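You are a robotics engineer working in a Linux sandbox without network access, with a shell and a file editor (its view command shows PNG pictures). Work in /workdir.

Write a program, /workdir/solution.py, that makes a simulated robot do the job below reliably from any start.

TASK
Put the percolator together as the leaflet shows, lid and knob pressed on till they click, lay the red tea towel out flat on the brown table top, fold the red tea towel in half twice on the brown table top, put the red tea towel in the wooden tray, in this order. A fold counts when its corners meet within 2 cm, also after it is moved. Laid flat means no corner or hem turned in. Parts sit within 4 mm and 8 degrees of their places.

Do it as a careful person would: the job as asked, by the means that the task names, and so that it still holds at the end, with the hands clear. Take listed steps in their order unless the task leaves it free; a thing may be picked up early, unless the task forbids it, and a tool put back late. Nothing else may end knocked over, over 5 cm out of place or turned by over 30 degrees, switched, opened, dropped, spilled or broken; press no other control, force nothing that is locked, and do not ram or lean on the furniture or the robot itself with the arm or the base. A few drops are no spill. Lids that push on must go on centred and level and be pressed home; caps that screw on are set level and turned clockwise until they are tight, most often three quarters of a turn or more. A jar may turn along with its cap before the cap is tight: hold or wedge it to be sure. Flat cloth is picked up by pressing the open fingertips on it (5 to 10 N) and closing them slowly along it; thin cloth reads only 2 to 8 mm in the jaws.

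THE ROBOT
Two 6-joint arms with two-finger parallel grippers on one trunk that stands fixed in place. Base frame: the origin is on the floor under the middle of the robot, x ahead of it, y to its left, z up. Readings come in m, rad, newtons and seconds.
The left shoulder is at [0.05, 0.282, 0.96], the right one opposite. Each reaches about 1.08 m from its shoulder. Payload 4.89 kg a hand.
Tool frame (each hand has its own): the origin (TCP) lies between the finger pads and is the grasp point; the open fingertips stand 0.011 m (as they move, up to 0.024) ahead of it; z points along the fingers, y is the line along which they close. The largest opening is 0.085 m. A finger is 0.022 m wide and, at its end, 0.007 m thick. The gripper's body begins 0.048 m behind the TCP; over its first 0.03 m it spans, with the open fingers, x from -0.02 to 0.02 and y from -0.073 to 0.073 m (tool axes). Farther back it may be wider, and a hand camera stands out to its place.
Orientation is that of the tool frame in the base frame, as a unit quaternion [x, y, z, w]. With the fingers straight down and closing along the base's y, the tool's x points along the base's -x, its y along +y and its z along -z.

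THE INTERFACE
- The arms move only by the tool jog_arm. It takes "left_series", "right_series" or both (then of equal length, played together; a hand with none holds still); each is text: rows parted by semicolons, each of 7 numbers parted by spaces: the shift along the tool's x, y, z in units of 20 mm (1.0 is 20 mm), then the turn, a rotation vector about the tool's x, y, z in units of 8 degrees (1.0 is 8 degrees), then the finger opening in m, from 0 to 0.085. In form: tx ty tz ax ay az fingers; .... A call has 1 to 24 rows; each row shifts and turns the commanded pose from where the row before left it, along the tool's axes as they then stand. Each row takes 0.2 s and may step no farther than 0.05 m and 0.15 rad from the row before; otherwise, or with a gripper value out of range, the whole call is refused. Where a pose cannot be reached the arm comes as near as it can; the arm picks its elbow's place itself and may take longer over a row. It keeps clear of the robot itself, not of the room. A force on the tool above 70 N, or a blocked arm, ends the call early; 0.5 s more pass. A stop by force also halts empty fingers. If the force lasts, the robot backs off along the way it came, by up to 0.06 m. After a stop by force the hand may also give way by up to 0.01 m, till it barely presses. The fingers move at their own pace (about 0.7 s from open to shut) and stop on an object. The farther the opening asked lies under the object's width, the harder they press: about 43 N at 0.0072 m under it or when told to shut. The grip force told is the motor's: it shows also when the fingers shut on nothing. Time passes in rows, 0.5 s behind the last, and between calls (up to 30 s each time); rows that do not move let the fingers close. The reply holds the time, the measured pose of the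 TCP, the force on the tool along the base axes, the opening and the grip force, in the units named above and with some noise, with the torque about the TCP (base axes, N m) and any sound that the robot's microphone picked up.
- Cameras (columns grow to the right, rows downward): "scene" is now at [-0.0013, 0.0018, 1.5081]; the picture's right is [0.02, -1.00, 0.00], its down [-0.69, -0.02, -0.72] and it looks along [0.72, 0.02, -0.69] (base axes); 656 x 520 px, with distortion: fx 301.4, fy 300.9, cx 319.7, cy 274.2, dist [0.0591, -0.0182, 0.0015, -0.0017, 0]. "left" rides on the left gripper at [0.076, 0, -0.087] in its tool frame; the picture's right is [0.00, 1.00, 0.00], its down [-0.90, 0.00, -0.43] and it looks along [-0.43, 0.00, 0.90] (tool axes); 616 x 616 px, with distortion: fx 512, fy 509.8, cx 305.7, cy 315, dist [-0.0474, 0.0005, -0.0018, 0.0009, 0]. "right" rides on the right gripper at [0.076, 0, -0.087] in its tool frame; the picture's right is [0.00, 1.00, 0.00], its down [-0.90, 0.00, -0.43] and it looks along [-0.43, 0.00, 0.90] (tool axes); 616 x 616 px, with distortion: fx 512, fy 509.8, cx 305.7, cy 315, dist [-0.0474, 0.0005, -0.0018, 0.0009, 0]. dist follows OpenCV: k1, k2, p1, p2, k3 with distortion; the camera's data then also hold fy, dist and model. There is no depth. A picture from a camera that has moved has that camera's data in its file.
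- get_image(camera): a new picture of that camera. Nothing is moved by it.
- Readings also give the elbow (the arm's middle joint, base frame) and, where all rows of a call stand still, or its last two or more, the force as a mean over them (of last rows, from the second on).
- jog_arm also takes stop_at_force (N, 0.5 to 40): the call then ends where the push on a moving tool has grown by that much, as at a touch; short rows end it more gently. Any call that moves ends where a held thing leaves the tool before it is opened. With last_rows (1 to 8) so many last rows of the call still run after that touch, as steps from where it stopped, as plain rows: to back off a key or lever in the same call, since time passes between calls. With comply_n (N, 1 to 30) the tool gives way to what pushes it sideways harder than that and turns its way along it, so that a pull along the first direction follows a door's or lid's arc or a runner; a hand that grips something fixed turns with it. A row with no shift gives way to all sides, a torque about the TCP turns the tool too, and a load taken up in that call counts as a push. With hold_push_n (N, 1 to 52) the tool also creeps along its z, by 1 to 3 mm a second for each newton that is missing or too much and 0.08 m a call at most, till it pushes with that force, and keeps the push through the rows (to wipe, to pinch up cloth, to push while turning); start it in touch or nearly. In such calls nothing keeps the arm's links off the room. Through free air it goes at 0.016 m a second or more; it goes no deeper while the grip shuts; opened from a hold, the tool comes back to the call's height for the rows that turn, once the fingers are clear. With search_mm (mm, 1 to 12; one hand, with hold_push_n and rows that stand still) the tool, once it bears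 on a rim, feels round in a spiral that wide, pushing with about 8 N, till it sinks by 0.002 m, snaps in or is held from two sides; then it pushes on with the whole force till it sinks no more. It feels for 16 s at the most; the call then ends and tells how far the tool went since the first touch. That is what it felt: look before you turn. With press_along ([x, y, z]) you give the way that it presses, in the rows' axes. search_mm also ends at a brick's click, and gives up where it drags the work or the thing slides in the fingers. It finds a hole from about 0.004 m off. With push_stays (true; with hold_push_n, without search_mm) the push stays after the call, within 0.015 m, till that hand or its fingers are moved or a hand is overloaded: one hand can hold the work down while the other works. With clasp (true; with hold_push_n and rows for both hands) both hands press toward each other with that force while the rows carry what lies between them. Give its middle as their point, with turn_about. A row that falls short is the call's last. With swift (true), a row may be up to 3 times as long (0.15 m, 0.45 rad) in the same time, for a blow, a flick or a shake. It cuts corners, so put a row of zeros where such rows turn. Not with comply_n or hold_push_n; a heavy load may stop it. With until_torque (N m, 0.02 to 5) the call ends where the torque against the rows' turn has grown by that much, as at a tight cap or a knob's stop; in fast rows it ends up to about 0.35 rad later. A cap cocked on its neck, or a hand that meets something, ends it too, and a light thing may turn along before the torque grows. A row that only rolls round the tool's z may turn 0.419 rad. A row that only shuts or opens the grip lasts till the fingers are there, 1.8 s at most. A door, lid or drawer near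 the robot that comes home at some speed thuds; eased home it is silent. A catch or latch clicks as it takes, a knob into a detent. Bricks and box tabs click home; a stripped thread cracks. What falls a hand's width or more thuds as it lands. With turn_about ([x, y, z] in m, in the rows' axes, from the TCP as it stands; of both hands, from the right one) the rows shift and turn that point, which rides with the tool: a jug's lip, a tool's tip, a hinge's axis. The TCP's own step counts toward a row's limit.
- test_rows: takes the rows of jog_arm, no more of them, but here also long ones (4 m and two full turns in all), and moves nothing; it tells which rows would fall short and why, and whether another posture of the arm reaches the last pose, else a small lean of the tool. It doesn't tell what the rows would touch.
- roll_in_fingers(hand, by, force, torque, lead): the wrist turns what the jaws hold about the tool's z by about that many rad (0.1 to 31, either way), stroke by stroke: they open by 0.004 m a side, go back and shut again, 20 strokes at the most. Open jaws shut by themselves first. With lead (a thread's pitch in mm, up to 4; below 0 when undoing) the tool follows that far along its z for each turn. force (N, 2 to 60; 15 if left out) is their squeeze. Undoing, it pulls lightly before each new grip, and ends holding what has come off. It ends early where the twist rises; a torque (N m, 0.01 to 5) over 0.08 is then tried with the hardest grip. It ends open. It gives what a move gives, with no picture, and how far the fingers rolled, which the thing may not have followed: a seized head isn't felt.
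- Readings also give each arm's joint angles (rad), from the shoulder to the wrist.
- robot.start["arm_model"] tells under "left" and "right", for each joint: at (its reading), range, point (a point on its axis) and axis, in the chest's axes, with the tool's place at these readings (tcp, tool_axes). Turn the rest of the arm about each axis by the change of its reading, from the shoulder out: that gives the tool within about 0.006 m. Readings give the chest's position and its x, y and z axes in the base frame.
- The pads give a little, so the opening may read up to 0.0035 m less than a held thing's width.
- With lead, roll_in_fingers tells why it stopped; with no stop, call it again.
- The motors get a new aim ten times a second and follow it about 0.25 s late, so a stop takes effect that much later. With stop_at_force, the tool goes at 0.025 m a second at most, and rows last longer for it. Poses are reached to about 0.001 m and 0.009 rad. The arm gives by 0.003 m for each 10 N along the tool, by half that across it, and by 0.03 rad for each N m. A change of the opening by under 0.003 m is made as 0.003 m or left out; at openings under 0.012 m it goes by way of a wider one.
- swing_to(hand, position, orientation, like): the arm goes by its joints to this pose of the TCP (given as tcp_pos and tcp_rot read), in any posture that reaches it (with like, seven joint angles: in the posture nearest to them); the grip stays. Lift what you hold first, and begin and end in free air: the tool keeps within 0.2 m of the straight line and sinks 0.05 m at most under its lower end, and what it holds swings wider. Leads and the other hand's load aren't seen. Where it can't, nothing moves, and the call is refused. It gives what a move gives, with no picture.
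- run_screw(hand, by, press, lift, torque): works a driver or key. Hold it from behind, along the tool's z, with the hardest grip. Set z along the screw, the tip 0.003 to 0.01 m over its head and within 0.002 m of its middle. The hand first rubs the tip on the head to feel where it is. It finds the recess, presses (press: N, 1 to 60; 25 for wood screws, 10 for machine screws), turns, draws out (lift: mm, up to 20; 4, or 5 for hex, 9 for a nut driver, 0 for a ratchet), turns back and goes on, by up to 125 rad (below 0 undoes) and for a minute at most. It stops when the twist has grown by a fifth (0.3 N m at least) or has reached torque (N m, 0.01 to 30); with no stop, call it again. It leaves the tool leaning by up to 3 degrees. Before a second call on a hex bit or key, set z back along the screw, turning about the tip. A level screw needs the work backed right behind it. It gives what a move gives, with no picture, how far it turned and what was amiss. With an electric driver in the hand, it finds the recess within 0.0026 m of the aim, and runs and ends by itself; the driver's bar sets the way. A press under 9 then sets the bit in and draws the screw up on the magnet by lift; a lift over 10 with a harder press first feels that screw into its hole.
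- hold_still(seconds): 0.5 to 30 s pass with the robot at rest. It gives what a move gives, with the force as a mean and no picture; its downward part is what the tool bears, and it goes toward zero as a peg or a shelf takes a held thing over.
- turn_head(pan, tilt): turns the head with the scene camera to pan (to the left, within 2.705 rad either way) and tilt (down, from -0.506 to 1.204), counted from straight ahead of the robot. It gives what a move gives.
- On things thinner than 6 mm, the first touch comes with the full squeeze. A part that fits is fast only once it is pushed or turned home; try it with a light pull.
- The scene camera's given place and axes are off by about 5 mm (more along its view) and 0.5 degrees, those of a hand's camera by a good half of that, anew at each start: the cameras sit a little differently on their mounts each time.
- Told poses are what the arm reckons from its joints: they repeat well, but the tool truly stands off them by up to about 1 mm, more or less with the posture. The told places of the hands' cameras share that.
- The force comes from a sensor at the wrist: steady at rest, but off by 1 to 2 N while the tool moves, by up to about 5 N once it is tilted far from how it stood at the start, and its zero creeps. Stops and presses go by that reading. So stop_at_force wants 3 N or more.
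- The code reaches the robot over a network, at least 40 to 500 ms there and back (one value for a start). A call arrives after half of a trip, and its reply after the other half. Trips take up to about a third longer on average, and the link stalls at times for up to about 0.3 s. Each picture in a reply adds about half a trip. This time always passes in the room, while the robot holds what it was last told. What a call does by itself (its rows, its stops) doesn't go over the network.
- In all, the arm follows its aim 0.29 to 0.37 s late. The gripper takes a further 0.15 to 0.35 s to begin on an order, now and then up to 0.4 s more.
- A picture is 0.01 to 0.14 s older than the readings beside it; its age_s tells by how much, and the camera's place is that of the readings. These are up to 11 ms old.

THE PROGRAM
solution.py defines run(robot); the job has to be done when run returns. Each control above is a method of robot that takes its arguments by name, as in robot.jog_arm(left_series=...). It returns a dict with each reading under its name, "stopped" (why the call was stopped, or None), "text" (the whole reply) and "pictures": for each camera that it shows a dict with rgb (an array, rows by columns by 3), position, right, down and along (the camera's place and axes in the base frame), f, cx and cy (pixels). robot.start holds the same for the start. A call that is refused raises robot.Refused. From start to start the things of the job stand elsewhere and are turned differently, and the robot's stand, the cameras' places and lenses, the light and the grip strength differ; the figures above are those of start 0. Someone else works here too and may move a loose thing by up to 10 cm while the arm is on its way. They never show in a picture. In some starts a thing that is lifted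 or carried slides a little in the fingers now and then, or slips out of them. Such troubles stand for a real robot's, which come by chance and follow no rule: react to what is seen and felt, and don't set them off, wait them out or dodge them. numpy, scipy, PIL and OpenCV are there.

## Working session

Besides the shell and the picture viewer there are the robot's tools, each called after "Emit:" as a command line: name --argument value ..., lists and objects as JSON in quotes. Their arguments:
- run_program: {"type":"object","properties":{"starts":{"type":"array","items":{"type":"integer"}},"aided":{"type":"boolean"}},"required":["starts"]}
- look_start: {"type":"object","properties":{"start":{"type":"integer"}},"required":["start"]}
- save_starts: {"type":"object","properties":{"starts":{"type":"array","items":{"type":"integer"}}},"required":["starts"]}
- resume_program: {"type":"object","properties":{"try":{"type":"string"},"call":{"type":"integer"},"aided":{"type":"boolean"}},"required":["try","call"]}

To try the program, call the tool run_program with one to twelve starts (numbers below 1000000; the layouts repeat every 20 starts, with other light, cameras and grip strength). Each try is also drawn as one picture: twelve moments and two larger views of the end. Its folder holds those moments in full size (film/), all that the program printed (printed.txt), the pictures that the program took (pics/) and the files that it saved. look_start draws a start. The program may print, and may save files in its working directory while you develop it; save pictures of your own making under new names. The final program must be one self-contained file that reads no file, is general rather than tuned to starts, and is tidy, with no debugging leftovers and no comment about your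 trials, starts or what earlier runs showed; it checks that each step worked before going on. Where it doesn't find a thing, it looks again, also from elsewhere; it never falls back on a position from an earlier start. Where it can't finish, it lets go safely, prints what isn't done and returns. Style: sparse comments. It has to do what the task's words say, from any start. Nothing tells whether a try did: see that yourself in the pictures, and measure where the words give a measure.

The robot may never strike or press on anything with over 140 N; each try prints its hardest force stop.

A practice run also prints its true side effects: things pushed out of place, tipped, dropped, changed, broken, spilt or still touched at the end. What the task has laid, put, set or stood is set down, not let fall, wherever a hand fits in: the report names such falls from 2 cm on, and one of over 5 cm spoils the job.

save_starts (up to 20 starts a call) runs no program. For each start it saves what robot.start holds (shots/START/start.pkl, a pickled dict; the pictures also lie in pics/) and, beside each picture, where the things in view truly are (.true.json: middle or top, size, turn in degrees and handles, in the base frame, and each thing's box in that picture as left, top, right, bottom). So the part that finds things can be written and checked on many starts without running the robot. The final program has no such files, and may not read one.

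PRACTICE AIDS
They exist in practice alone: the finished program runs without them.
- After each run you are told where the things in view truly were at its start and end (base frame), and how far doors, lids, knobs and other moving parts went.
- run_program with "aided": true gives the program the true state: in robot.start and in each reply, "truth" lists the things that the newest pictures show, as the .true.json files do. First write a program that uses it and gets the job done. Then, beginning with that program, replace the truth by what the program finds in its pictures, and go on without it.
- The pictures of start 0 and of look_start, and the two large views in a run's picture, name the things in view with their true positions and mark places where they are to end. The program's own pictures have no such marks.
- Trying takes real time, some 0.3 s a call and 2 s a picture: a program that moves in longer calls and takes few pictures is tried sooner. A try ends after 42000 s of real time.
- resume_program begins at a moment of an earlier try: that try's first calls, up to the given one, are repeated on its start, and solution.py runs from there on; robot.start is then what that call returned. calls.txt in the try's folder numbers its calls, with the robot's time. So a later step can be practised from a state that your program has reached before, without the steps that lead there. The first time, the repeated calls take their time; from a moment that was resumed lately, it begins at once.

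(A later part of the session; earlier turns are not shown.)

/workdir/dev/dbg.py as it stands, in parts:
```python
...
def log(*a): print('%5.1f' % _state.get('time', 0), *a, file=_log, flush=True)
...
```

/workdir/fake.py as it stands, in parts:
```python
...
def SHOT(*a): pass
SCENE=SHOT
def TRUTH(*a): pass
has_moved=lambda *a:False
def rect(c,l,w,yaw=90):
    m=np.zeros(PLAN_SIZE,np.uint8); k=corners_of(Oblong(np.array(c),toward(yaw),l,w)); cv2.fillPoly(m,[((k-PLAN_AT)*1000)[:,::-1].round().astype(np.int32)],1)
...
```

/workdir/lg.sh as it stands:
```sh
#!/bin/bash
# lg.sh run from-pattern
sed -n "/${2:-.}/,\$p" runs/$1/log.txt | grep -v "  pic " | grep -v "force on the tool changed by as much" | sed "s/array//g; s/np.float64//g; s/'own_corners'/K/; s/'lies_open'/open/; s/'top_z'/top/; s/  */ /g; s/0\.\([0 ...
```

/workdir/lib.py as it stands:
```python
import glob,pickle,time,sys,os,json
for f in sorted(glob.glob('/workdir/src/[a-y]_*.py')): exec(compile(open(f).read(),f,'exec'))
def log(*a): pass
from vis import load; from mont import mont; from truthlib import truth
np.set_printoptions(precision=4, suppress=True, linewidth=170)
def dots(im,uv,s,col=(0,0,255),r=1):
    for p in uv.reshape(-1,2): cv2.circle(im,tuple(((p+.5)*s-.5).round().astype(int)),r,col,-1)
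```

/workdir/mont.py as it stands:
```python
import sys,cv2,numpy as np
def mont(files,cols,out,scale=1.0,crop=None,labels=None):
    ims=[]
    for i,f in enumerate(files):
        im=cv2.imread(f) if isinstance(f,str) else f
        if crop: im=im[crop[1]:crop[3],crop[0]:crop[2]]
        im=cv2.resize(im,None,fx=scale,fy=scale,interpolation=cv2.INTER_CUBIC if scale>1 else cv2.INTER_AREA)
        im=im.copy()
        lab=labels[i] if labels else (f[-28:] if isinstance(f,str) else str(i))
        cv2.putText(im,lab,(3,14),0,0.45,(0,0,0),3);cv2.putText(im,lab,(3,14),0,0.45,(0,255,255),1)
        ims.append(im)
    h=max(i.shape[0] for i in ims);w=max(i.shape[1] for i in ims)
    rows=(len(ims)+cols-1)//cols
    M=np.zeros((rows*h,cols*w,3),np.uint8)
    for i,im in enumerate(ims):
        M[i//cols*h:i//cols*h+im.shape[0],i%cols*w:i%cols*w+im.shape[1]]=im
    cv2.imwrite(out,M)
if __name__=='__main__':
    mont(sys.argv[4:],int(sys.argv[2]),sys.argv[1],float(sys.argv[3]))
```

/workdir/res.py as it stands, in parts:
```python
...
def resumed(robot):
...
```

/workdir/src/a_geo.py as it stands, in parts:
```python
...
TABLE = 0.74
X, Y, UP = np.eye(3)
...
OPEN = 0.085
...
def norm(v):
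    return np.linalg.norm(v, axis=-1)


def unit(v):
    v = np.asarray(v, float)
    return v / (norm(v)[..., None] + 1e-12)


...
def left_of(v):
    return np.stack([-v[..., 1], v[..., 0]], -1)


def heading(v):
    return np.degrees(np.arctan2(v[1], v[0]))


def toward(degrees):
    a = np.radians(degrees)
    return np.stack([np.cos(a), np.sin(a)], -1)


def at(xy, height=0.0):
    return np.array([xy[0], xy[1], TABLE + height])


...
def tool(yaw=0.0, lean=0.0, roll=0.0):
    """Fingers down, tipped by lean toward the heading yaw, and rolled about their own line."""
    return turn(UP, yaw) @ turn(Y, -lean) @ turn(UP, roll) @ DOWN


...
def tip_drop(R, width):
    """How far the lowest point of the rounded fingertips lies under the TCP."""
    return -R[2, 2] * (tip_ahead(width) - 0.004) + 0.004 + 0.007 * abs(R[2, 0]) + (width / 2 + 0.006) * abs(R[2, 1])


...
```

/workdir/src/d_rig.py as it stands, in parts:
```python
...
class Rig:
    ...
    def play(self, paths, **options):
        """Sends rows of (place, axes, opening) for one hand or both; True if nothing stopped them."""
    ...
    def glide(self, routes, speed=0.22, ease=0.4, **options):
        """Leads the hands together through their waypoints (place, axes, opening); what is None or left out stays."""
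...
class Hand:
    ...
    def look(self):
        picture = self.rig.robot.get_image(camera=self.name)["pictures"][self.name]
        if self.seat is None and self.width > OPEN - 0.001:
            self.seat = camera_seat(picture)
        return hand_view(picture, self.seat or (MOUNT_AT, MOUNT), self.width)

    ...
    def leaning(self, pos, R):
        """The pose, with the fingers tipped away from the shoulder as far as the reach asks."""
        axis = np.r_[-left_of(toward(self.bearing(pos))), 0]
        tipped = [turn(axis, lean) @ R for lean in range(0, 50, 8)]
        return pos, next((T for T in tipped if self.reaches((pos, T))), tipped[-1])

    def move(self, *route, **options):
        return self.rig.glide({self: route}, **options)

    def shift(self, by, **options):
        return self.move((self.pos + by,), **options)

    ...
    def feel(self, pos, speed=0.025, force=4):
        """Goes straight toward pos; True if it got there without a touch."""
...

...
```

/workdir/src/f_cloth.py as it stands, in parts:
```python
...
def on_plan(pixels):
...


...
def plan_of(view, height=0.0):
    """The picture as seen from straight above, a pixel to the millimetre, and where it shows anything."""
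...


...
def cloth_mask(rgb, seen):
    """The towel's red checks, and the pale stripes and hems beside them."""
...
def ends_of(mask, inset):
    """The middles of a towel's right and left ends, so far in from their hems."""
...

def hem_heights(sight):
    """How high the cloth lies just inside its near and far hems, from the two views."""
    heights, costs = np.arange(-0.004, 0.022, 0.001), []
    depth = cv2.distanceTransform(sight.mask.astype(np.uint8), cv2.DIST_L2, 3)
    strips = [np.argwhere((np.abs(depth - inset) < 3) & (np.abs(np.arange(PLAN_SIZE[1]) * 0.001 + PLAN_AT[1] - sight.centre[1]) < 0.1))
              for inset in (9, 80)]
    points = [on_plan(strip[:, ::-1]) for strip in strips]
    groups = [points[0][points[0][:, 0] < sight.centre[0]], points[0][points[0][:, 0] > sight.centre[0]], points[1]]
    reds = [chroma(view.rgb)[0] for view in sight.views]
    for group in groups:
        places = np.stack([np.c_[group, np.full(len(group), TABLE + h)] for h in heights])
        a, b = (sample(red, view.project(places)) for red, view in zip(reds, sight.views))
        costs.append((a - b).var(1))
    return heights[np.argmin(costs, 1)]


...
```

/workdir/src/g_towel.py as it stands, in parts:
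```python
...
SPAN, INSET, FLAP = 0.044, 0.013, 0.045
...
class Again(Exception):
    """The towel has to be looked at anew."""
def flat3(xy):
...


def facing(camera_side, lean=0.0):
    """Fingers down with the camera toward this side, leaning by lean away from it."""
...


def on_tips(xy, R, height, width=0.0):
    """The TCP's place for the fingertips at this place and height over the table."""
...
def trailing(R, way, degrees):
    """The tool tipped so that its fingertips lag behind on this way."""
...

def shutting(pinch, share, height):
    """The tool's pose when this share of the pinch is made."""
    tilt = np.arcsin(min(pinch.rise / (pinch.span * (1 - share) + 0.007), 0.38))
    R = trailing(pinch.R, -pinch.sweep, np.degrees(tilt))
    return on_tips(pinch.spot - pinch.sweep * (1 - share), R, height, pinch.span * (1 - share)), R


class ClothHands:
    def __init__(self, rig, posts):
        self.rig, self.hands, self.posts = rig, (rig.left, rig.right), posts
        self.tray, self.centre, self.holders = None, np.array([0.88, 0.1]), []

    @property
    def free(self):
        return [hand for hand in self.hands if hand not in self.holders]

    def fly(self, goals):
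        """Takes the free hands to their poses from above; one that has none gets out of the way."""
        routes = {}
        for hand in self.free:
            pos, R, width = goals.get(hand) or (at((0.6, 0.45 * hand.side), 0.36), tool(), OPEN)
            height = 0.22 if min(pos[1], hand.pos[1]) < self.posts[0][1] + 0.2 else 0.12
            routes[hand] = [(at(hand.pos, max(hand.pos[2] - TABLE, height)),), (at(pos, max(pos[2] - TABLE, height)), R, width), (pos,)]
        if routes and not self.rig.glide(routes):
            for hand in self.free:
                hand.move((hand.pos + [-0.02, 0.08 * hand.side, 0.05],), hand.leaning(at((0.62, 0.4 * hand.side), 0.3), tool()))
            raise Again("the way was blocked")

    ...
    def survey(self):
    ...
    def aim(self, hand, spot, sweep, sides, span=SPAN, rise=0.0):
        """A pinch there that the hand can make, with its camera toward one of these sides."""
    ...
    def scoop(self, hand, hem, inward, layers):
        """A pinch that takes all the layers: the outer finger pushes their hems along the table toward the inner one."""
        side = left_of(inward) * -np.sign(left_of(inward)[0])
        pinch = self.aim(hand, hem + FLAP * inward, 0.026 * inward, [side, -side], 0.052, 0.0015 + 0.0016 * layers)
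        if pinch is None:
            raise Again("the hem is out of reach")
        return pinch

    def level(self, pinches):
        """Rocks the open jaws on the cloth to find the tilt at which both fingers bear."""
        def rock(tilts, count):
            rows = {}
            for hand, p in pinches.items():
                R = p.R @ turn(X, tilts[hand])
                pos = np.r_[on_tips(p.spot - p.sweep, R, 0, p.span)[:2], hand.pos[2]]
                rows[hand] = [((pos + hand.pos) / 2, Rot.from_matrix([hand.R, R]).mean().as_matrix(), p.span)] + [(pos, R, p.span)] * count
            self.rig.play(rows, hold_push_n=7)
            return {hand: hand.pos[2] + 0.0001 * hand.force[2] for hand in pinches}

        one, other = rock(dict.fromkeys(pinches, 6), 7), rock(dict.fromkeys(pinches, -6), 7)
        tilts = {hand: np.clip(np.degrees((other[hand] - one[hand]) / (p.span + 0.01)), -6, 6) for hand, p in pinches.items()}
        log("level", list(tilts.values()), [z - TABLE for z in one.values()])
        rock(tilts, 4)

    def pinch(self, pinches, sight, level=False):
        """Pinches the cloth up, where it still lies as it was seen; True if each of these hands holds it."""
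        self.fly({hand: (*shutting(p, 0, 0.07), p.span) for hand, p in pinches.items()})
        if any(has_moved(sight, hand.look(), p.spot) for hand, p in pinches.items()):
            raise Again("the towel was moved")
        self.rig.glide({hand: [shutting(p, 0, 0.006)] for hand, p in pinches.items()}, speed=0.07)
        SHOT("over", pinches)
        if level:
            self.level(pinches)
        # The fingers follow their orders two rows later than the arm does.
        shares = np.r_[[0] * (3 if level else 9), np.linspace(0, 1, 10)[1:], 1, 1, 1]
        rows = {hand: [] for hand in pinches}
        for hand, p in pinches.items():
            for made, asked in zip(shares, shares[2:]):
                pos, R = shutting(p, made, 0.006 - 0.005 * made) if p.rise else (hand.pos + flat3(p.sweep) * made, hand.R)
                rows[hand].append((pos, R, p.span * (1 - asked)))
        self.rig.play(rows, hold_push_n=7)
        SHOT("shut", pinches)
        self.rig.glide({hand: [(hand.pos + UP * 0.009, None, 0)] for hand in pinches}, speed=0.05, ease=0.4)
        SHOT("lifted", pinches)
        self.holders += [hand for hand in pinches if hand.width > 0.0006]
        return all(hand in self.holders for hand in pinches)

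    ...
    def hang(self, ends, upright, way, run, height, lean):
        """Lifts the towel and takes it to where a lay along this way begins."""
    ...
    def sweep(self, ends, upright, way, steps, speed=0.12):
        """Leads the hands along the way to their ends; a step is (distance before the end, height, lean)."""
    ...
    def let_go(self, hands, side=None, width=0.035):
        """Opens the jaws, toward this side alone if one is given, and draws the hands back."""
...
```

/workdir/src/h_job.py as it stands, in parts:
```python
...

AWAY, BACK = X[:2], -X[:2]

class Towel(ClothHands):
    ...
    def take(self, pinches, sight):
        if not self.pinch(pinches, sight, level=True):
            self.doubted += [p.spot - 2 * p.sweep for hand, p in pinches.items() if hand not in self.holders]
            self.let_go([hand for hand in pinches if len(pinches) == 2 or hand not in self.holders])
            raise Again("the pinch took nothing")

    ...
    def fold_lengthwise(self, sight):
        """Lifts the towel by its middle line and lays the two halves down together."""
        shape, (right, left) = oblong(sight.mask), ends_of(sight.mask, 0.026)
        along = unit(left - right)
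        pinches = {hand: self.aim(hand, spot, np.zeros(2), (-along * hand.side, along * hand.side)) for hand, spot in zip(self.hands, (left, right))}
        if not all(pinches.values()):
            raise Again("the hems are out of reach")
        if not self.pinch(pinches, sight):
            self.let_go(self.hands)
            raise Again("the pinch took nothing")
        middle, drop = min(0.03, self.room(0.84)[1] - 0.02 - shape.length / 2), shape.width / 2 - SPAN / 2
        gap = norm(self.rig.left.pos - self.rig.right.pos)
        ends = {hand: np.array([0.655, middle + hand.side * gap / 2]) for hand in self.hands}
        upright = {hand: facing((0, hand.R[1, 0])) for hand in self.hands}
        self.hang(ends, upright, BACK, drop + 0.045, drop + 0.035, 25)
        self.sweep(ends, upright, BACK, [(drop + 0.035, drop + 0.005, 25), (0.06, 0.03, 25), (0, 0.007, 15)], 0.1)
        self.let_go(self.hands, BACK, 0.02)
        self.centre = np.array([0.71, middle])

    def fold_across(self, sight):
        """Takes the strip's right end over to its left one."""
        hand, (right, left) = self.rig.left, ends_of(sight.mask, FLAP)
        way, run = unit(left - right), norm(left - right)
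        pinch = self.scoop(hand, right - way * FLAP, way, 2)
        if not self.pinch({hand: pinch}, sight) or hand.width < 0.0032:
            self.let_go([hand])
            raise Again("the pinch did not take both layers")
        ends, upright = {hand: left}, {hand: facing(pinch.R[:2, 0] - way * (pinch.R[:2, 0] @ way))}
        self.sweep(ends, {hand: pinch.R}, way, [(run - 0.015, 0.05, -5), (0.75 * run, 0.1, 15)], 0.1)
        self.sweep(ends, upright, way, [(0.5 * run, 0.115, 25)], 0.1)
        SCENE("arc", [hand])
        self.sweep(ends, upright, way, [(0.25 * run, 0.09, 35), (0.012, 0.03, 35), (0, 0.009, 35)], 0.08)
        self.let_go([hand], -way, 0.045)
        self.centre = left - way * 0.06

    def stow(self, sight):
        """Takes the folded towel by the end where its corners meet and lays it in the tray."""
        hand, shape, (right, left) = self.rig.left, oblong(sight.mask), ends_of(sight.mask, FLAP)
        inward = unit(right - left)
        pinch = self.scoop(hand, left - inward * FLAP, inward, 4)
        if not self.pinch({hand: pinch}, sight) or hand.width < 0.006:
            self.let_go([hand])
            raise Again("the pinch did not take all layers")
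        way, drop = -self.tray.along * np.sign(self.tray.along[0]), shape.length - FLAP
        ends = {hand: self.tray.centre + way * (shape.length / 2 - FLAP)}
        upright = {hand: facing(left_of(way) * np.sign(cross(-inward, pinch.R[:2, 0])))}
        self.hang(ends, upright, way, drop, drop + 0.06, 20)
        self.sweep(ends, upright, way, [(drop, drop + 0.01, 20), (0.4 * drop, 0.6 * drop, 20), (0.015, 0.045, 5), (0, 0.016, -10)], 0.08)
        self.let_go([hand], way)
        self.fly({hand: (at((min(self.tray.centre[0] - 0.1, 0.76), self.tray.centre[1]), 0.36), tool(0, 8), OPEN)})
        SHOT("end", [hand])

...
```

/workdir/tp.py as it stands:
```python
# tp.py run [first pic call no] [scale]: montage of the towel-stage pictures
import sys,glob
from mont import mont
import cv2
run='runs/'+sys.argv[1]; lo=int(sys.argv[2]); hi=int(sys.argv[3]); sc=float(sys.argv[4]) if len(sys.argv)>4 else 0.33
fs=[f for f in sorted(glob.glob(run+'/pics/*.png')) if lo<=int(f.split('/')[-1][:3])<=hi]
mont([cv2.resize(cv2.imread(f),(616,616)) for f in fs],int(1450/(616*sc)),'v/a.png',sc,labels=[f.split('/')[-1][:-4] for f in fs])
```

View /workdir/v/a.png

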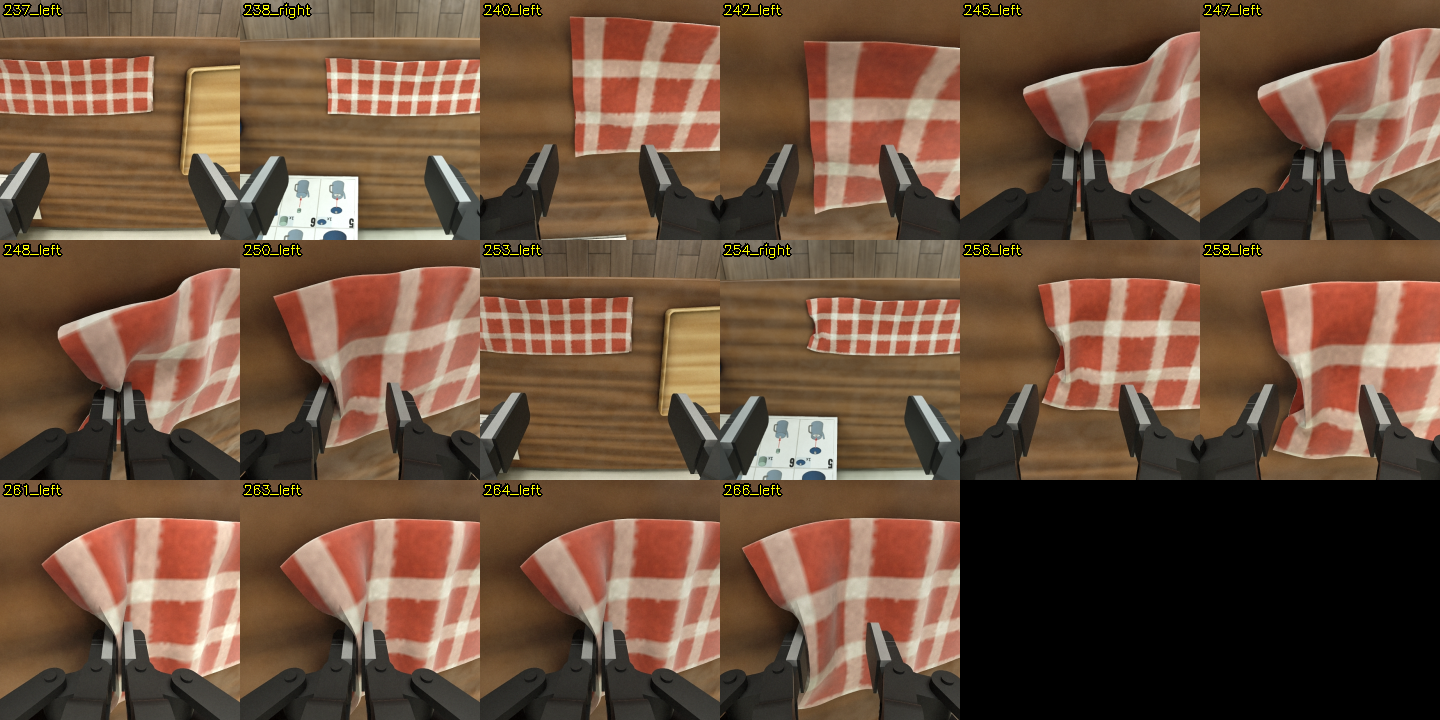

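```bash
cd /workdir; python3 - <<'E'
p='/workdir/src/g_towel.py'; s=open(p).read()
old=s[s.index('def shutting('):s.index('class ClothHands:')]
new='''def shutting(pinch, share, height):
    """The tool's pose when this share of the pinch is made."""
    tilt = np.arcsin(np.clip(pinch.rise / (pinch.span * (1 - share) + 0.01), -0.35, 0.35))
    R = trailing(pinch.R, -pinch.sweep, np.degrees(tilt))
    return on_tips(pinch.spot - pinch.sweep * (1 - share), R, height, pinch.span * (1 - share)), R


'''
s=s.replace(old,new)
old=s[s.index('    def level('):s.index('        SHOT("shut", pinches)')]
new='''    def level(self, pinches):
        """Rocks the open jaws on the cloth, to feel how much higher it lies under the inner finger."""
        def rock(rises):
            rows = {}
            for hand, p in pinches.items():
                pos, R = shutting(p._replace(rise=rises[hand]), 0, 0)
                spin = Rot.from_matrix(hand.R.T @ R).as_rotvec()
                rows[hand] = [(hand.pos + flat3(pos - hand.pos) * s, hand.R @ Rot.from_rotvec(spin * s).as_matrix(), p.span)
                              for s in np.minimum(np.arange(1, 10) / 3, 1)]
            self.rig.play(rows, hold_push_n=7)
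            return {hand: hand.pos[2] + 0.0001 * hand.force[2] - tip_drop(hand.R, p.span) for hand, p in pinches.items()}

        outer, inner = rock({hand: 0.006 + p.rise for hand, p in pinches.items()}), rock(dict.fromkeys(pinches, -0.005))
        rises = {hand: np.clip(inner[hand] - outer[hand], -0.005, 0.006 + p.rise) for hand, p in pinches.items()}
        log("level", [round(r * 1000, 1) for r in rises.values()], [round((z - TABLE) * 1000, 1) for z in outer.values()])
        rock(rises)
        return {hand: p._replace(rise=rises[hand]) for hand, p in pinches.items()}

    def pinch(self, pinches, sight, push=7):
        """Pinches the cloth up, where it still lies as it was seen; True if each of these hands holds it."""
        self.fly({hand: (*shutting(p, 0, 0.07), p.span) for hand, p in pinches.items()})
        if any(has_moved(sight, hand.look(), p.spot) for hand, p in pinches.items()):
            raise Again("the towel was moved")
        self.rig.glide({hand: [shutting(p, 0, 0.006)] for hand, p in pinches.items()}, speed=0.07)
        SHOT("over", pinches)
        if any(p.sweep.any() for p in pinches.values()):
            pinches = self.level(pinches)
        # The fingers follow their orders two rows later than the arm does.
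        shares = np.r_[[0] * 8, np.linspace(0, 1, 10)[1:], 1, 1, 1]
        rows = {hand: [] for hand in pinches}
        for hand, p in pinches.items():
            for made, asked in zip(shares, shares[2:]):
                pos, R = shutting(p, made, -0.002 * made * p.sweep.any())
                rows[hand].append((pos + UP * (hand.pos - shutting(p, 0, 0)[0])[2], R, p.span * (1 - asked)))
        self.rig.play(rows, hold_push_n=push)
'''
s=s.replace(old,new)
s=s.replace("0.052, 0.0015 + 0.0016 * layers)","0.052, 0.0013 * layers)")
s=s.replace('''        self.rig.glide({hand: [(hand.pos + UP * 0.009, None, 0)] for hand in pinches}, speed=0.05, ease=0.4)''','''        self.rig.glide({hand: [(hand.pos + UP * (0.006 + 0.0005 * push), None, 0)] for hand in pinches}, speed=0.05)''')
s=s.replace('''            routes[hand] = [(at(hand.pos, max(hand.pos[2] - TABLE, height)),), (at(pos, max(pos[2] - TABLE, height)), R, width), (pos,)]''',
'''            routes[hand] = [hand.leaning(at(hand.pos, max(hand.pos[2] - TABLE, height)), hand.R),
                            (*hand.leaning(at(pos, max(pos[2] - TABLE, height)), R), width), (pos, R)]''')
open(p,'w').write(s)
p='/workdir/src/h_job.py'; s=open(p).read()
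s=s.replace("self.pinch(pinches, sight, level=True)","self.pinch(pinches, sight)")
open(p,'w').write(s)
E
python3 fake.py 15 16 | cut -c1-200
cat > dev/x4.py <<'E'
def trial(towel, variants, push):
    rig=towel.rig
    sight=towel.survey(); ends=ends_of(sight.mask,0.03); pinches={}
    for hand,end,(span,off) in zip(towel.hands,ends[::-1],variants):
        inward=-Y[:2]*hand.side; hem=end-inward*0.03+X[:2]*off
        pinches[hand]=towel.aim(hand,hem+(span-0.007)*inward,span/2*inward,[-X[:2]],span,0.003)
    log('=====',variants,push)
    towel.pinch(pinches,sight,push)
    rig.glide({h:[(h.pos+UP*0.05,p.R)] for h,p in pinches.items()},speed=0.08)
    SHOT('up',pinches)
    rig.glide({h:[(on_tips(p.spot+Y[:2]*h.side*0.004,p.R,0.006),p.R)] for h,p in pinches.items()},speed=0.08)
    towel.holders=[]
    rig.play({h:[(h.pos+Y*h.side*w/2,h.R,w) for w in (0.02,0.04,0.06,0.08,0.08,0.08)] for h in pinches})
    rig.glide({h:[(h.pos+UP*0.04+Y*h.side*0.01,)] for h in pinches},speed=0.08)
    SHOT('off',pinches)
def run(robot):
    rig, pot, towel = resumed(robot)
    towel.centre=np.array([0.714,0.03])
    trial(towel,[(0.052,0),(0.072,0)],15)
    trial(towel,[(0.06,0.03),(0.052,0.03)],15)
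E
python3 res.py 010_start55 dev/x4.py
```

```text
15 fold1 None t=20 (0.081, 'left', [0.639, 0.217, 0.77], -90) 0 [] []
15 fold2 None t=29 (0.016, 'left', [0.71, 0.207, 0.773], 180) 0 [] []
15 stow None t=33 (0.031, 'left', [0.71, 0.22, 0.769], -180) 0 [] []
15 near True t=37 (0.072, 'left', [0.708, 0.193, 0.769], 90) 0 [] []
15 far True t=37 (0.015, 'right', [0.872, -0.195, 0.785], -90) 0 [] []
15 first ('left', True) t=67 (0.015, 'right', [0.872, -0.195, 0.785], -90) 0 [] []
15 first ('right', True) t=66 (0.014, 'right', [0.884, -0.195, 0.79], -90) 0 [] []
15 drag None t=20 (0.073, 'left', [0.745, 0.2, 0.785], -180) 0 [] []
16 fold1 None t=20 (0.03, 'left', [0.775, 0.157, 0.768], -90) 0 [] []
16 fold2 None t=29 (0.075, 'left', [0.709, 0.117, 0.773], -180) 0 [] []
16 stow None t=36 (0.04, 'left', [0.828, 0.331, 0.784], -64) 0 [] []
16 near True t=37 (0.043, 'left', [0.708, 0.164, 0.769], 90) 0 [] []
16 far True t=37 (0.032, 'left', [0.843, 0.171, 0.808], 90) 0 [] []
16 first ('left', True) t=67 (0.014, 'left', [0.753, 0.177, 0.768], 100) 0 [] []
16 first ('right', True) t=66 (0.015, 'right', [0.872, -0.194, 0.785], -90) 0 [] []
16 drag None t=20 (0.055, 'left', [0.745, 0.161, 0.785], 180) 0 [] []
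```

```bash
cd /workdir; sed -i 's/-0.002 \* made \* p.sweep.any())/-0.002 * made)/' src/g_towel.py; python3 res.py 010_start55 dev/x4.py
```

```text
(no output)
```

Emit:
resume_program --try "019_start55" --call 194 --aided true

```text
start 55: the program ran to its end; ended at 425 s after 53 calls; force stops 0; side effects: none; picture: runs/022_start55/film.png
truly, at the start (base frame, m): percolator pot middle [0.802, -0.204, 0.802], turned 174.0 degrees; pump stem middle [0.657, 0.053, 0.798], turned -151.0 degrees; grounds basket middle [0.888, -0.45, 0.759], turned -70.0 degrees; spreader disc middle [0.685, -0.053, 0.747], turned 28.0 degrees; percolator lid middle [0.725, -0.394, 0.754], turned 33.0 degrees; lid knob middle [0.671, -0.207, 0.753], turned -172.0 degrees; red tea towel middle [0.901, 0.158, 0.759], its own corners [[0.801, 0.152, 0.741], [0.894, 0.202, 0.741], [1.053, 0.233, 0.741], [0.909, 0.085, 0.741]], 28% lying open; brown table top top [0.91, 0.1, 0.74], turned -90.0 degrees; wooden tray inside top [0.802, 0.432, 0.744], turned -86.0 degrees
truly, at the end (base frame, m): percolator pot middle [0.802, -0.459, 0.802], turned 173.0 degrees; red tea towel middle [0.716, 0.028, 0.744], its own corners [[0.78, -0.168, 0.746], [0.771, -0.163, 0.741], [0.762, 0.231, 0.741], [0.765, 0.23, 0.746]], 48% lying open; brown table top top [0.91, 0.1, 0.74], turned -90.0 degrees; wooden tray inside top [0.802, 0.432, 0.744], turned -86.0 degrees; wooden tray middle [0.802, 0.432, 0.755], turned -86.0 degrees; leaflet middle [1.071, -0.315, 0.873], turned -91.0 degrees
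```

```bash
cd /workdir; ./lg.sh 022_start55 . 290 | grep -vE "sight|moved|over"; python3 tp.py 022_start55 240 300 0.39
```

```text
357.1 ===== [(.052, 0), (.072, 0)] 15
369.1 level [(1.7), (1.7)] [(0.5), (0.2)]
376.8 shut [(([.710, .202 , .765]), 6.8, ([-2., 8., 15.])), (([ .712, -.116, .765]), 6.0, ([-0., -6., 13.]))] {K: [[.755, -.156, 0.75], [.754, -.147, .741], [.762, .228, .745], [.765, .226, .756]], open: 0.42, top: 0.77} MEET [ 12 13 373 375 382 384]
379.6 lifted [(([.709, .198, .772]), 6.4, ([-0., -0., -0.])), (([ .711, -.114, .772]), 2.8, ([0., 0., 0.]))] {K: [[.758, -.148, .763], [.753, -.139, .744], [.762, .221, .745], [.763, .223, 0.76]], open: 0.42, top: .778} MEET [ 15 22 360 362 369 371]
382.1 up [(([.709 , .198, .821]), 6.4, ([-0., -0., 0.])), (([ .711, -.114 , .822]), 2.8, ([ 0., 0., -0.]))] {K: [[.764, -.144, .817], [.759, -.139, .798], [.766, .215, .792], [.763, .221, .808]], open: 0.41, top: .829} MEET [ 17 20 354 360 360 365]
388.7 off [(([.710, .249, .810]), 80.4, ([-0., -1., -0.])), (([ .712, -.165 , .810]), 80.4, ([0., 0., 0.]))] {K: [[.774, -.177, .747], [.755, -0.17, .741], [.765, .229, .741], [.766, .231, .761]], open: 0.49, top: .771} MEET [ 20 21 399 402 406 408]
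392.0 ===== [(0.06, 0.03), (.052, 0.03)] 15
403.9 level [(1.3), (1.9)] [(0.6), (-0.1)]
412.5 shut [(([.739, .181, .766]), 8.0, ([-0., 4., 15.])), (([ .743, -.124, .765]), 3.6, ([-1., -5., 14.]))] {K: [[.777, -.129, .742], [.761, -.121, .742], [.759, .199, .746], [.762, .198, .768]], open: 0.42, top: .773} MEET [ 18 22 320 320 328 329]
415.3 lifted [(([.738, .180, .773]), 3.6, ([-0., -0., 0.])), (([ .742, -.123, .771]), 3.6, ([-0., -0., 0.]))] {K: [[.776, -.127, .748], [0.76, -0.12, .748], [.757, .196, .748], [.754, .198, .778]], open: 0.42, top: .784} MEET [ 17 30 316 319 324 327]
417.9 up [(([.737, .180, .822]), 3.6, ([-1., 0., 0.])), (([ .741, -.123, .821]), 3.6, ([ 0., 1., -0.]))] {K: [[.776, -.131, 0.8], [0.76, -.124, .798], [.761, .197, .799], [.753, .197, 0.83]], open: 0.4, top: .834} MEET [ 18 32 321 323 328 330]
424.3 off [(([.738, .231 , .810]), 80.8, ([-0., 0., -1.])), (([ .743, -.172, .810]), 80.4, ([ 0., 0., -0.]))] {K: [[0.78, -.168, .746], [.771, -.163, .741], [.762, .231, .741], [.765, 0.23, .746]], open: 0.48, top: .764} MEET [ 6 11 393 394 398 399]
```

View /workdir/v/a.png

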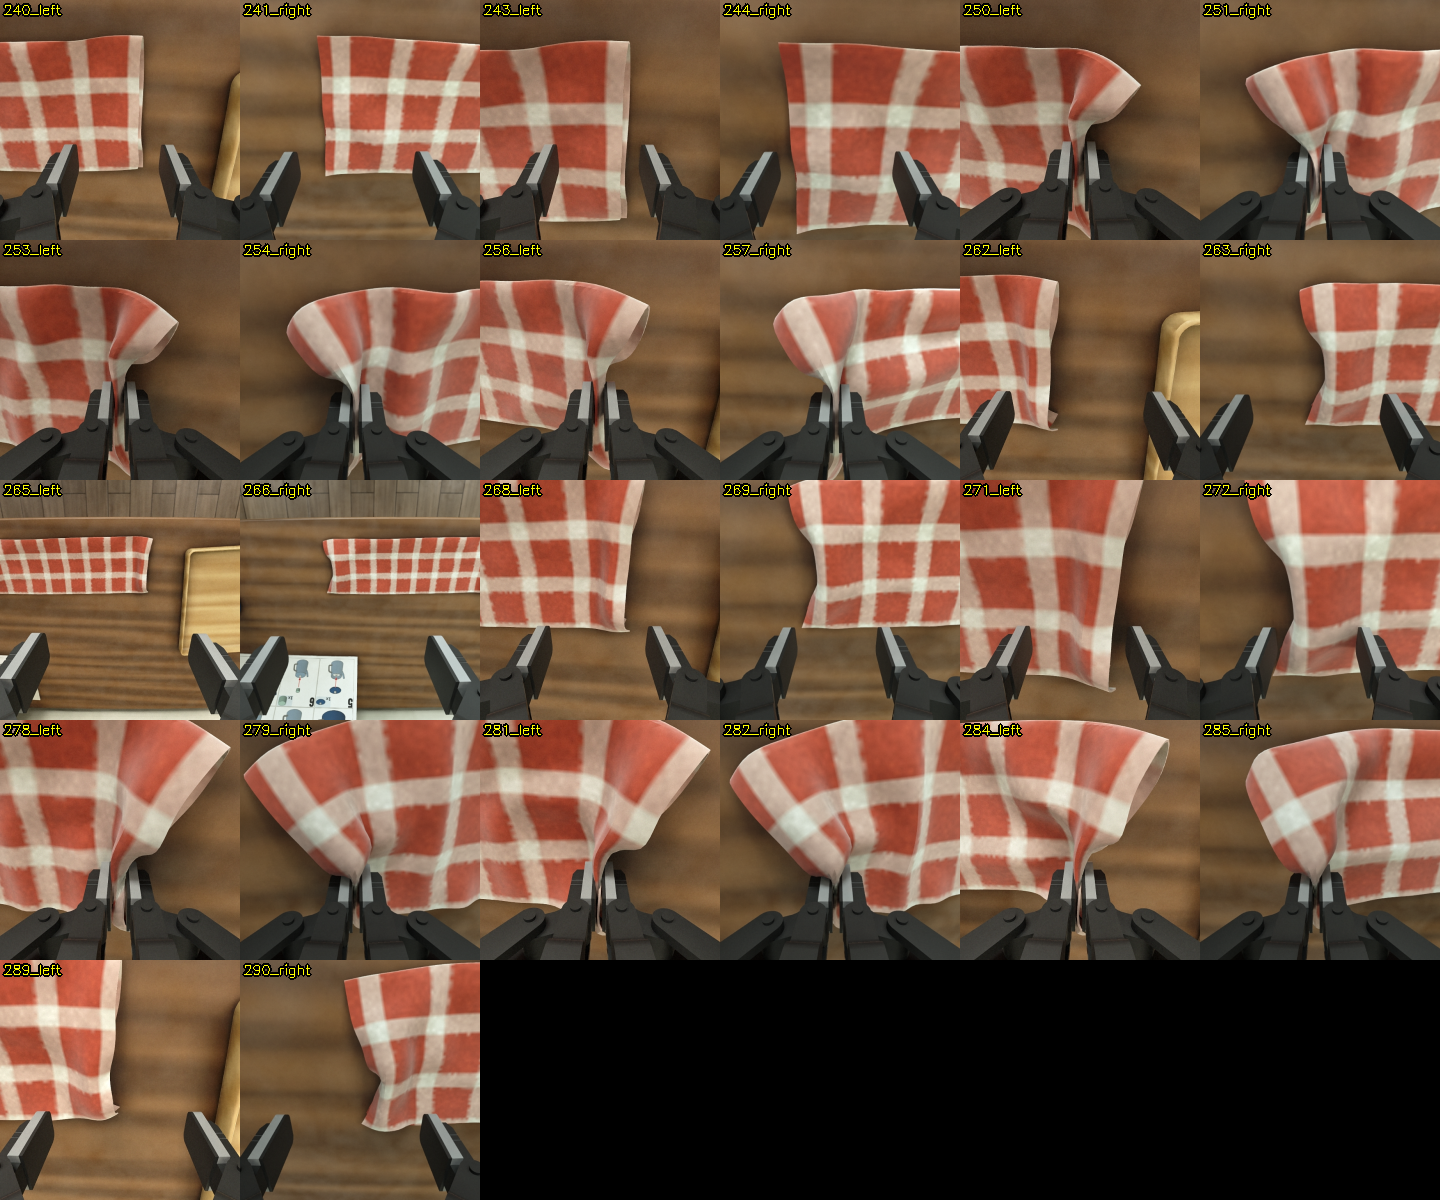

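```bash
cd /workdir
python3 - <<'E'
p='/workdir/src/h_job.py'; s=open(p).read()
s=s.replace("self.pinch({hand: pinch}, sight) or hand.width < 0.0032","self.pinch({hand: pinch}, sight, 15) or hand.width < 0.0026").replace("self.pinch({hand: pinch}, sight) or hand.width < 0.006","self.pinch({hand: pinch}, sight, 15) or hand.width < 0.004")
s=s.replace("        if not self.pinch(pinches, sight):\n            self.doubted","        if not self.pinch(pinches, sight, 10):\n            self.doubted")
open(p,'w').write(s)
p='/workdir/src/g_towel.py'; s=open(p).read()
s=s.replace("0.052, 0.0013 * layers)","0.052, 0.001 * layers)")
open(p,'w').write(s)
E
cat > dev/x4.py <<'E'
def run(robot):
    rig, pot, towel = resumed(robot)
    towel.centre=np.array([0.714,0.03])
    for step in (towel.fold_across, towel.stow):
        for k in range(2):
            try:
                step(towel.survey()); break
            except Again as e: log('AGAIN', e)
        else: return
E
python3 res.py 010_start55 dev/x4.py
```

```text
(no output)
```

Emit:
resume_program --try "019_start55" --call 194 --aided true

```text
start 55: the program ran to its end; ended at 441 s after 47 calls; force stops 0; side effects: none; picture: runs/023_start55/film.png
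truly, at the start (base frame, m): percolator pot middle [0.802, -0.204, 0.802], turned 174.0 degrees; pump stem middle [0.657, 0.053, 0.798], turned -151.0 degrees; grounds basket middle [0.888, -0.45, 0.759], turned -70.0 degrees; spreader disc middle [0.685, -0.053, 0.747], turned 28.0 degrees; percolator lid middle [0.725, -0.394, 0.754], turned 33.0 degrees; lid knob middle [0.671, -0.207, 0.753], turned -172.0 degrees; red tea towel middle [0.901, 0.158, 0.759], its own corners [[0.801, 0.152, 0.741], [0.894, 0.202, 0.741], [1.053, 0.233, 0.741], [0.909, 0.085, 0.741]], 28% lying open; brown table top top [0.91, 0.1, 0.74], turned -90.0 degrees; wooden tray inside top [0.802, 0.432, 0.744], turned -86.0 degrees
truly, at the end (base frame, m): percolator pot middle [0.802, -0.459, 0.802], turned 173.0 degrees; percolator lid middle [0.804, -0.46, 0.873], turned 46.0 degrees; lid knob middle [0.804, -0.46, 0.89], turned -177.0 degrees; red tea towel middle [0.813, 0.433, 0.75], its own corners [[0.699, 0.479, 0.752], [0.745, 0.48, 0.778], [0.705, 0.473, 0.745], [0.707, 0.476, 0.745]], 25% lying open; brown table top top [0.91, 0.1, 0.74], turned -90.0 degrees; wooden tray inside top [0.802, 0.432, 0.744], turned -86.0 degrees; wooden tray middle [0.802, 0.432, 0.755], turned -86.0 degrees
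```

```bash
cd /workdir; ./lg.sh 023_start55 . 290 | grep -vE "moved|over"; python3 tp.py 023_start55 240 320 0.39
```

```text
357.1 sight True [.715 .032] [([.641, .237], 91, (0.76)), ([.643, -.175], 86, (0.57)), ([.774, .243], 93, (0.57)), ([0.78, -.179], 84, (0.5))] {K: [[.773, -.176, .752], [.771, -.174, .741], [.771, .243, .741], [.773, .237, .741]], open: 0.52, top: .756}
369.4 level [(2.0)] [(0.4)]
376.9 shut [(([ .712, -.138, .765]), 5.6, ([-1., -5., 14.]))] {K: [[.743, -.142, .789], [.741, -.156, .758], [.774, .234, .741], [.775, .228, .741]], open: 0.46, top: .789} MEET [ 6 34 374 380 386 392]
379.4 lifted [(([ .711, -.135 , .771 ]), 3.2, ([ 0., 1., -0.]))] {K: [[.757, -.139, .781], [.754, -.138, .762], [.774, .234, .741], [.775, .228, .741]], open: 0.46, top: .781} MEET [ 6 19 367 370 373 376]
384.6 arc [(([.712, .041, .879]), 2.8)] {K: [[.763, .049, .883], [.756, .037, 0.87], [.774, .234, .741], [.775, .228, .741]], open: 0.32, top: .885} MEET [ 6 19 229 231 233 236]
388.7 down [(([.710, .208, .774]), 3.2, ([-1., -4., 3.]))] {K: [[.758, 0.22, .769], [.754, .202, .762], [.774, .234, .741], [.776, .228, .741]], open: 0.26, top: 0.8} MEET [ 6 20 34 35 40 43]
391.0 opened [(([.710, .189, .785]), 45.6, ([ 1., -1., 0.]))] {K: [[.759, .233, .763], [.757, .207, .767], [.774, .234, .741], [.776, .229, .741]], open: 0.26, top: .773} MEET [ 5 26 27 28 39 41]
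397.0 sight True [.710 .129] [([.641, .231], 94, (0.63)), ([.643, .026], 97, (0.52)), ([.786, .029], 87, (0.39)), ([.776, .236], 89, (-0.28))] {K: [[0.76, .238, .753], [.755, .212, .766], [.774, .234, .741], [.776, .229, .741]], open: 0.26, top: 0.77}
409.6 level [(4.7)] [(0.6)]
417.7 shut [(([.710, .198, .765]), 4.0, ([-1., 3., 14.]))] {K: [[.745, .215, .749], [.735, .176, .771], [.738, .222, .741], [.741, .218, .743]], open: 0.22, top: 0.78} MEET [ 5 8 13 46 51 55]
419.6 lifted [(([.709, .197, .774]), 4.0, ([ 0., -1., 0.]))] {K: [[.752, .216, 0.76], [.733, .174, .778], [.742, .222, .747], [.744, .218, .748]], open: 0.23, top: .778} MEET [ 5 15 17 49 54 58]
426.7 hung [(([.898, .438, .988]), 4.0)] {K: [[.876, .477, .975], [.925, .455, .982], [.873, .473, 0.96], [.875, .477, .964]], open: 0.08, top: .994} MEET [ 6 11 16 54 58 59]
431.8 down [(([.746, .429, .781]), 3.6, ([-0., 0., 2.]))] {K: [[.722, .469, .783], [.768, 0.45, .771], [.717, .474, .764], [.717, .475, .766]], open: 0.23, top: 0.79} MEET [ 2 19 20 51 57 57]
434.1 opened [(([.728, .427, .783]), 35.2, ([0., 0., 1.]))] {K: [[.699, .479, .753], [.756, .458, .779], [.705, .472, .745], [.707, .476, .745]], open: 0.25, top: .782} MEET [ 4 12 12 62 63 66]
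440.6 end [(([.702, .430, 1.1002]), 85.2, ([-0., -0., -1.]))] {K: [[.699, .479, .752], [.745, 0.48, .778], [.705, .473, .745], [.707, .476, .745]], open: 0.25, top: 0.78} MEET [ 4 11 11 50 52 53]
```

View /workdir/v/a.png

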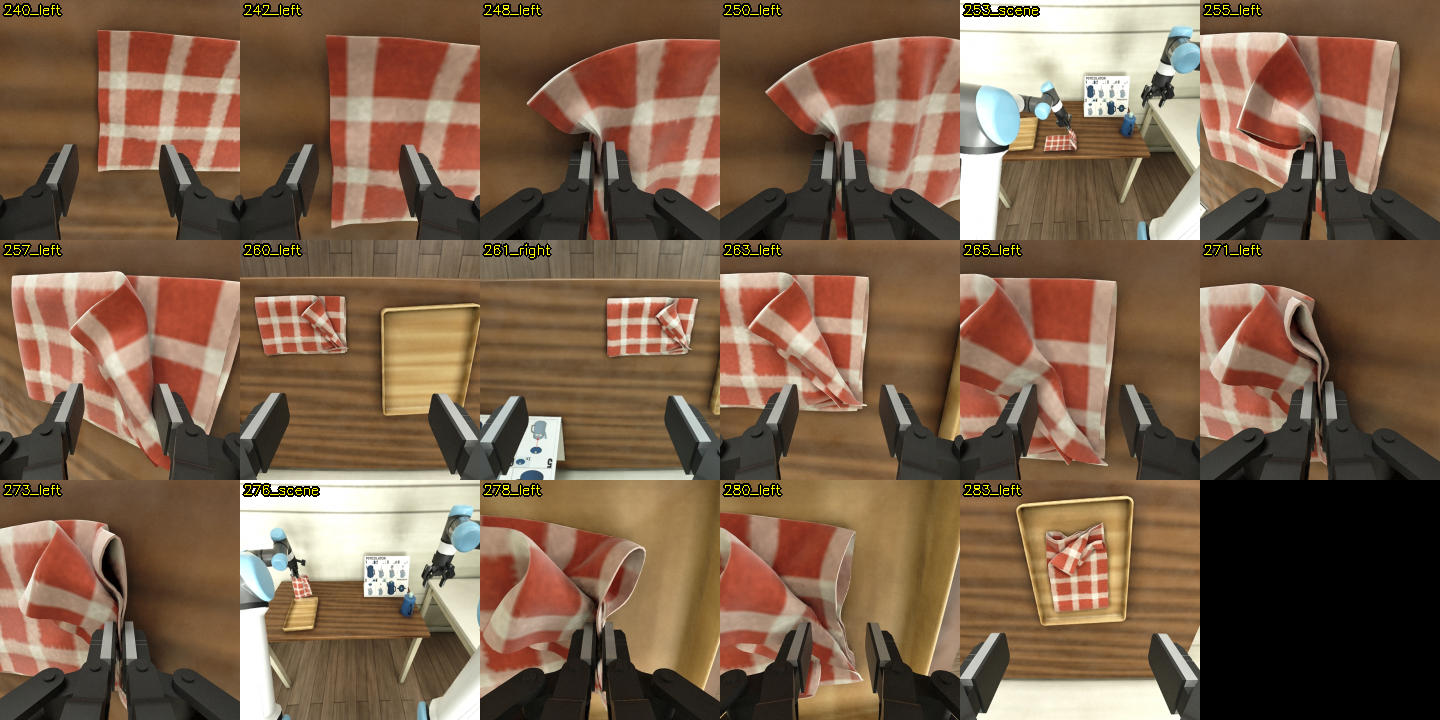

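```bash
cd /workdir
python3 - <<'E'
p='/workdir/src/h_job.py'; s=open(p).read()
old=s[s.index('    def fold_across('):s.index('    def stow(')]
new='''    def fold_across(self, sight):
        """Hangs the strip by its left end, lays its lower half down and brings the upper half back over it."""
        hand, (right, left) = self.rig.left, ends_of(sight.mask, 0)
        pinch = self.scoop(hand, left, unit(right - left), 2)
        if not self.pinch({hand: pinch}, sight, 15) or hand.width < 0.0026:
            self.let_go([hand])
            raise Again("the pinch did not take both layers")
        tail, half, drop, upright = np.array([0.73, 0.09]), norm(left - right) / 2, norm(left - right) - FLAP, {hand: tool()}
        ends = {hand: tail - LEFT * (half + 0.06)}
        self.hang(ends, upright, -LEFT, half + 0.13, drop + 0.03, 15)
        self.sweep(ends, upright, -LEFT, [(half + 0.11, drop + 0.005, 20), (half + 0.05, drop - 0.025, 25), (0, 0.1, 30)])
        SCENE("half", [hand])
        self.sweep({hand: tail}, upright, LEFT, [(half, 0.125, 0), (0.125, 0.11, -15)], 0.1)
        tail, way = see_tail(hand.look(), hand.pos[1] + 0.07)
        SCENE("back", [hand])
        ends, upright = {hand: tail - way * (FLAP - 0.006)}, {hand: facing(left_of(way))}
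        self.sweep(ends, upright, way, [(0.03, 0.06, -10), (0.006, 0.028, -5), (0, 0.008, 0)], 0.07)
        self.let_go([hand], way, 0.05)
        self.centre = tail - way * half / 2
        self.pat(hand, tail, way, 0.0)

    def pat(self, hand, hem, way, floor):
        """Presses down the hump that a pinch has left behind this hem."""
        SHOT("unpatted", [hand])
        R = facing(way * np.sign(way @ [-1, 1]))
        for width, back in ((0.03, 0.022), (OPEN, 0.02)):
            hand.move((on_tips(hem - way * back, R, floor + 0.04, width), R, width))
            hand.feel(on_tips(hem - way * (back - 0.006), R, floor, width), force=6)
            hand.shift(UP * 0.035)
            SHOT("patted", [hand])

'''
s=s.replace(old,new).replace("AWAY, BACK = X[:2], -X[:2]","AWAY, BACK, LEFT = X[:2], -X[:2], Y[:2]")
s=s.replace('''        self.let_go([hand], way)
        self.fly({hand: (at((min(self.tray''','''        self.let_go([hand], way, 0.045)
        self.pat(hand, ends[hand] + way * (FLAP - 0.006), way, 0.004)
        self.fly({hand: (at((min(self.tray''')
open(p,'w').write(s)
p='/workdir/src/f_cloth.py'; s=open(p).read()
s=s.replace('''def hem_heights(''','''def see_tail(view, beyond):
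    """The middle of the strip's left hem, which lies beyond this y, and the way that the strip runs to it; or None."""
    points = on_plan(np.argwhere(cloth_mask(*plan_of(view, 0.003))[0])[:, ::-1])
    points = points[points[:, 1] > beyond]
    if len(points) < 1500:
        return None
    end = points[points[:, 1] > points[:, 1].max() - 0.035]
    xs = end[:, 0].mean() + np.linspace(-0.045, 0.045, 19)
    slope, y = np.polyfit(xs - xs.mean(), [end[np.abs(end[:, 0] - x) < 0.002, 1].max(initial=beyond) for x in xs], 1)
    way = unit([-slope, 1])
    band = points[np.abs((points - [xs.mean(), y]) @ way + 0.015) < 0.01] @ left_of(way)
    tail = way * (way @ [xs.mean(), y]) + left_of(way) * band.mean()
    log("tail", tail, heading(way), np.ptp(band))
    return tail, way


def hem_heights(''')
open(p,'w').write(s)
s=open('/workdir/fake.py').read()
s=s.replace("has_moved=lambda *a:False","has_moved=lambda *a:False\nsee_tail=lambda *a:(np.array([0.73,0.1]),toward(88))")
open('/workdir/fake.py','w').write(s)
E
python3 fake.py 15 16 19 7 | grep -E "fold2|stow" | cut -c1-200; python3 res.py 010_start55 dev/x4.py
```

```text
15 fold2 None t=45 (0.031, 'left', [0.71, 0.222, 0.768], -180) 17 [('left', [0.73, 0.01, 1.055], 26)] [('left', [0.73, -0.154, 0.877], 15)]
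15 stow None t=44 (0.03, 'left', [0.724, 0.427, 0.785], -86) 0 [] []
16 fold2 None t=46 (0.084, 'left', [0.71, 0.132, 0.768], -180) 17 [('left', [0.73, 0.01, 1.055], 26)] [('left', [0.73, -0.154, 0.877], 15)]
16 stow None t=45 (0.03, 'left', [0.824, 0.329, 0.785], -64) 0 [] []
19 fold2 None t=45 (0.102, 'left', [0.73, -0.19, 0.865], 180) 17 [('left', [0.73, 0.01, 1.055], 26)] [('left', [0.73, -0.154, 0.877], 15)]
19 stow None t=45 (0.03, 'left', [0.827, 0.499, 0.785], -69) 0 [] []
7 fold2 None t=45 (0.08, 'left', [0.71, 0.222, 0.768], -180) 17 [('left', [0.73, 0.01, 1.055], 26)] [('left', [0.73, -0.154, 0.877], 15)]
7 stow None t=42 (0.03, 'left', [0.783, 0.467, 0.785], -120) 0 [] []
```

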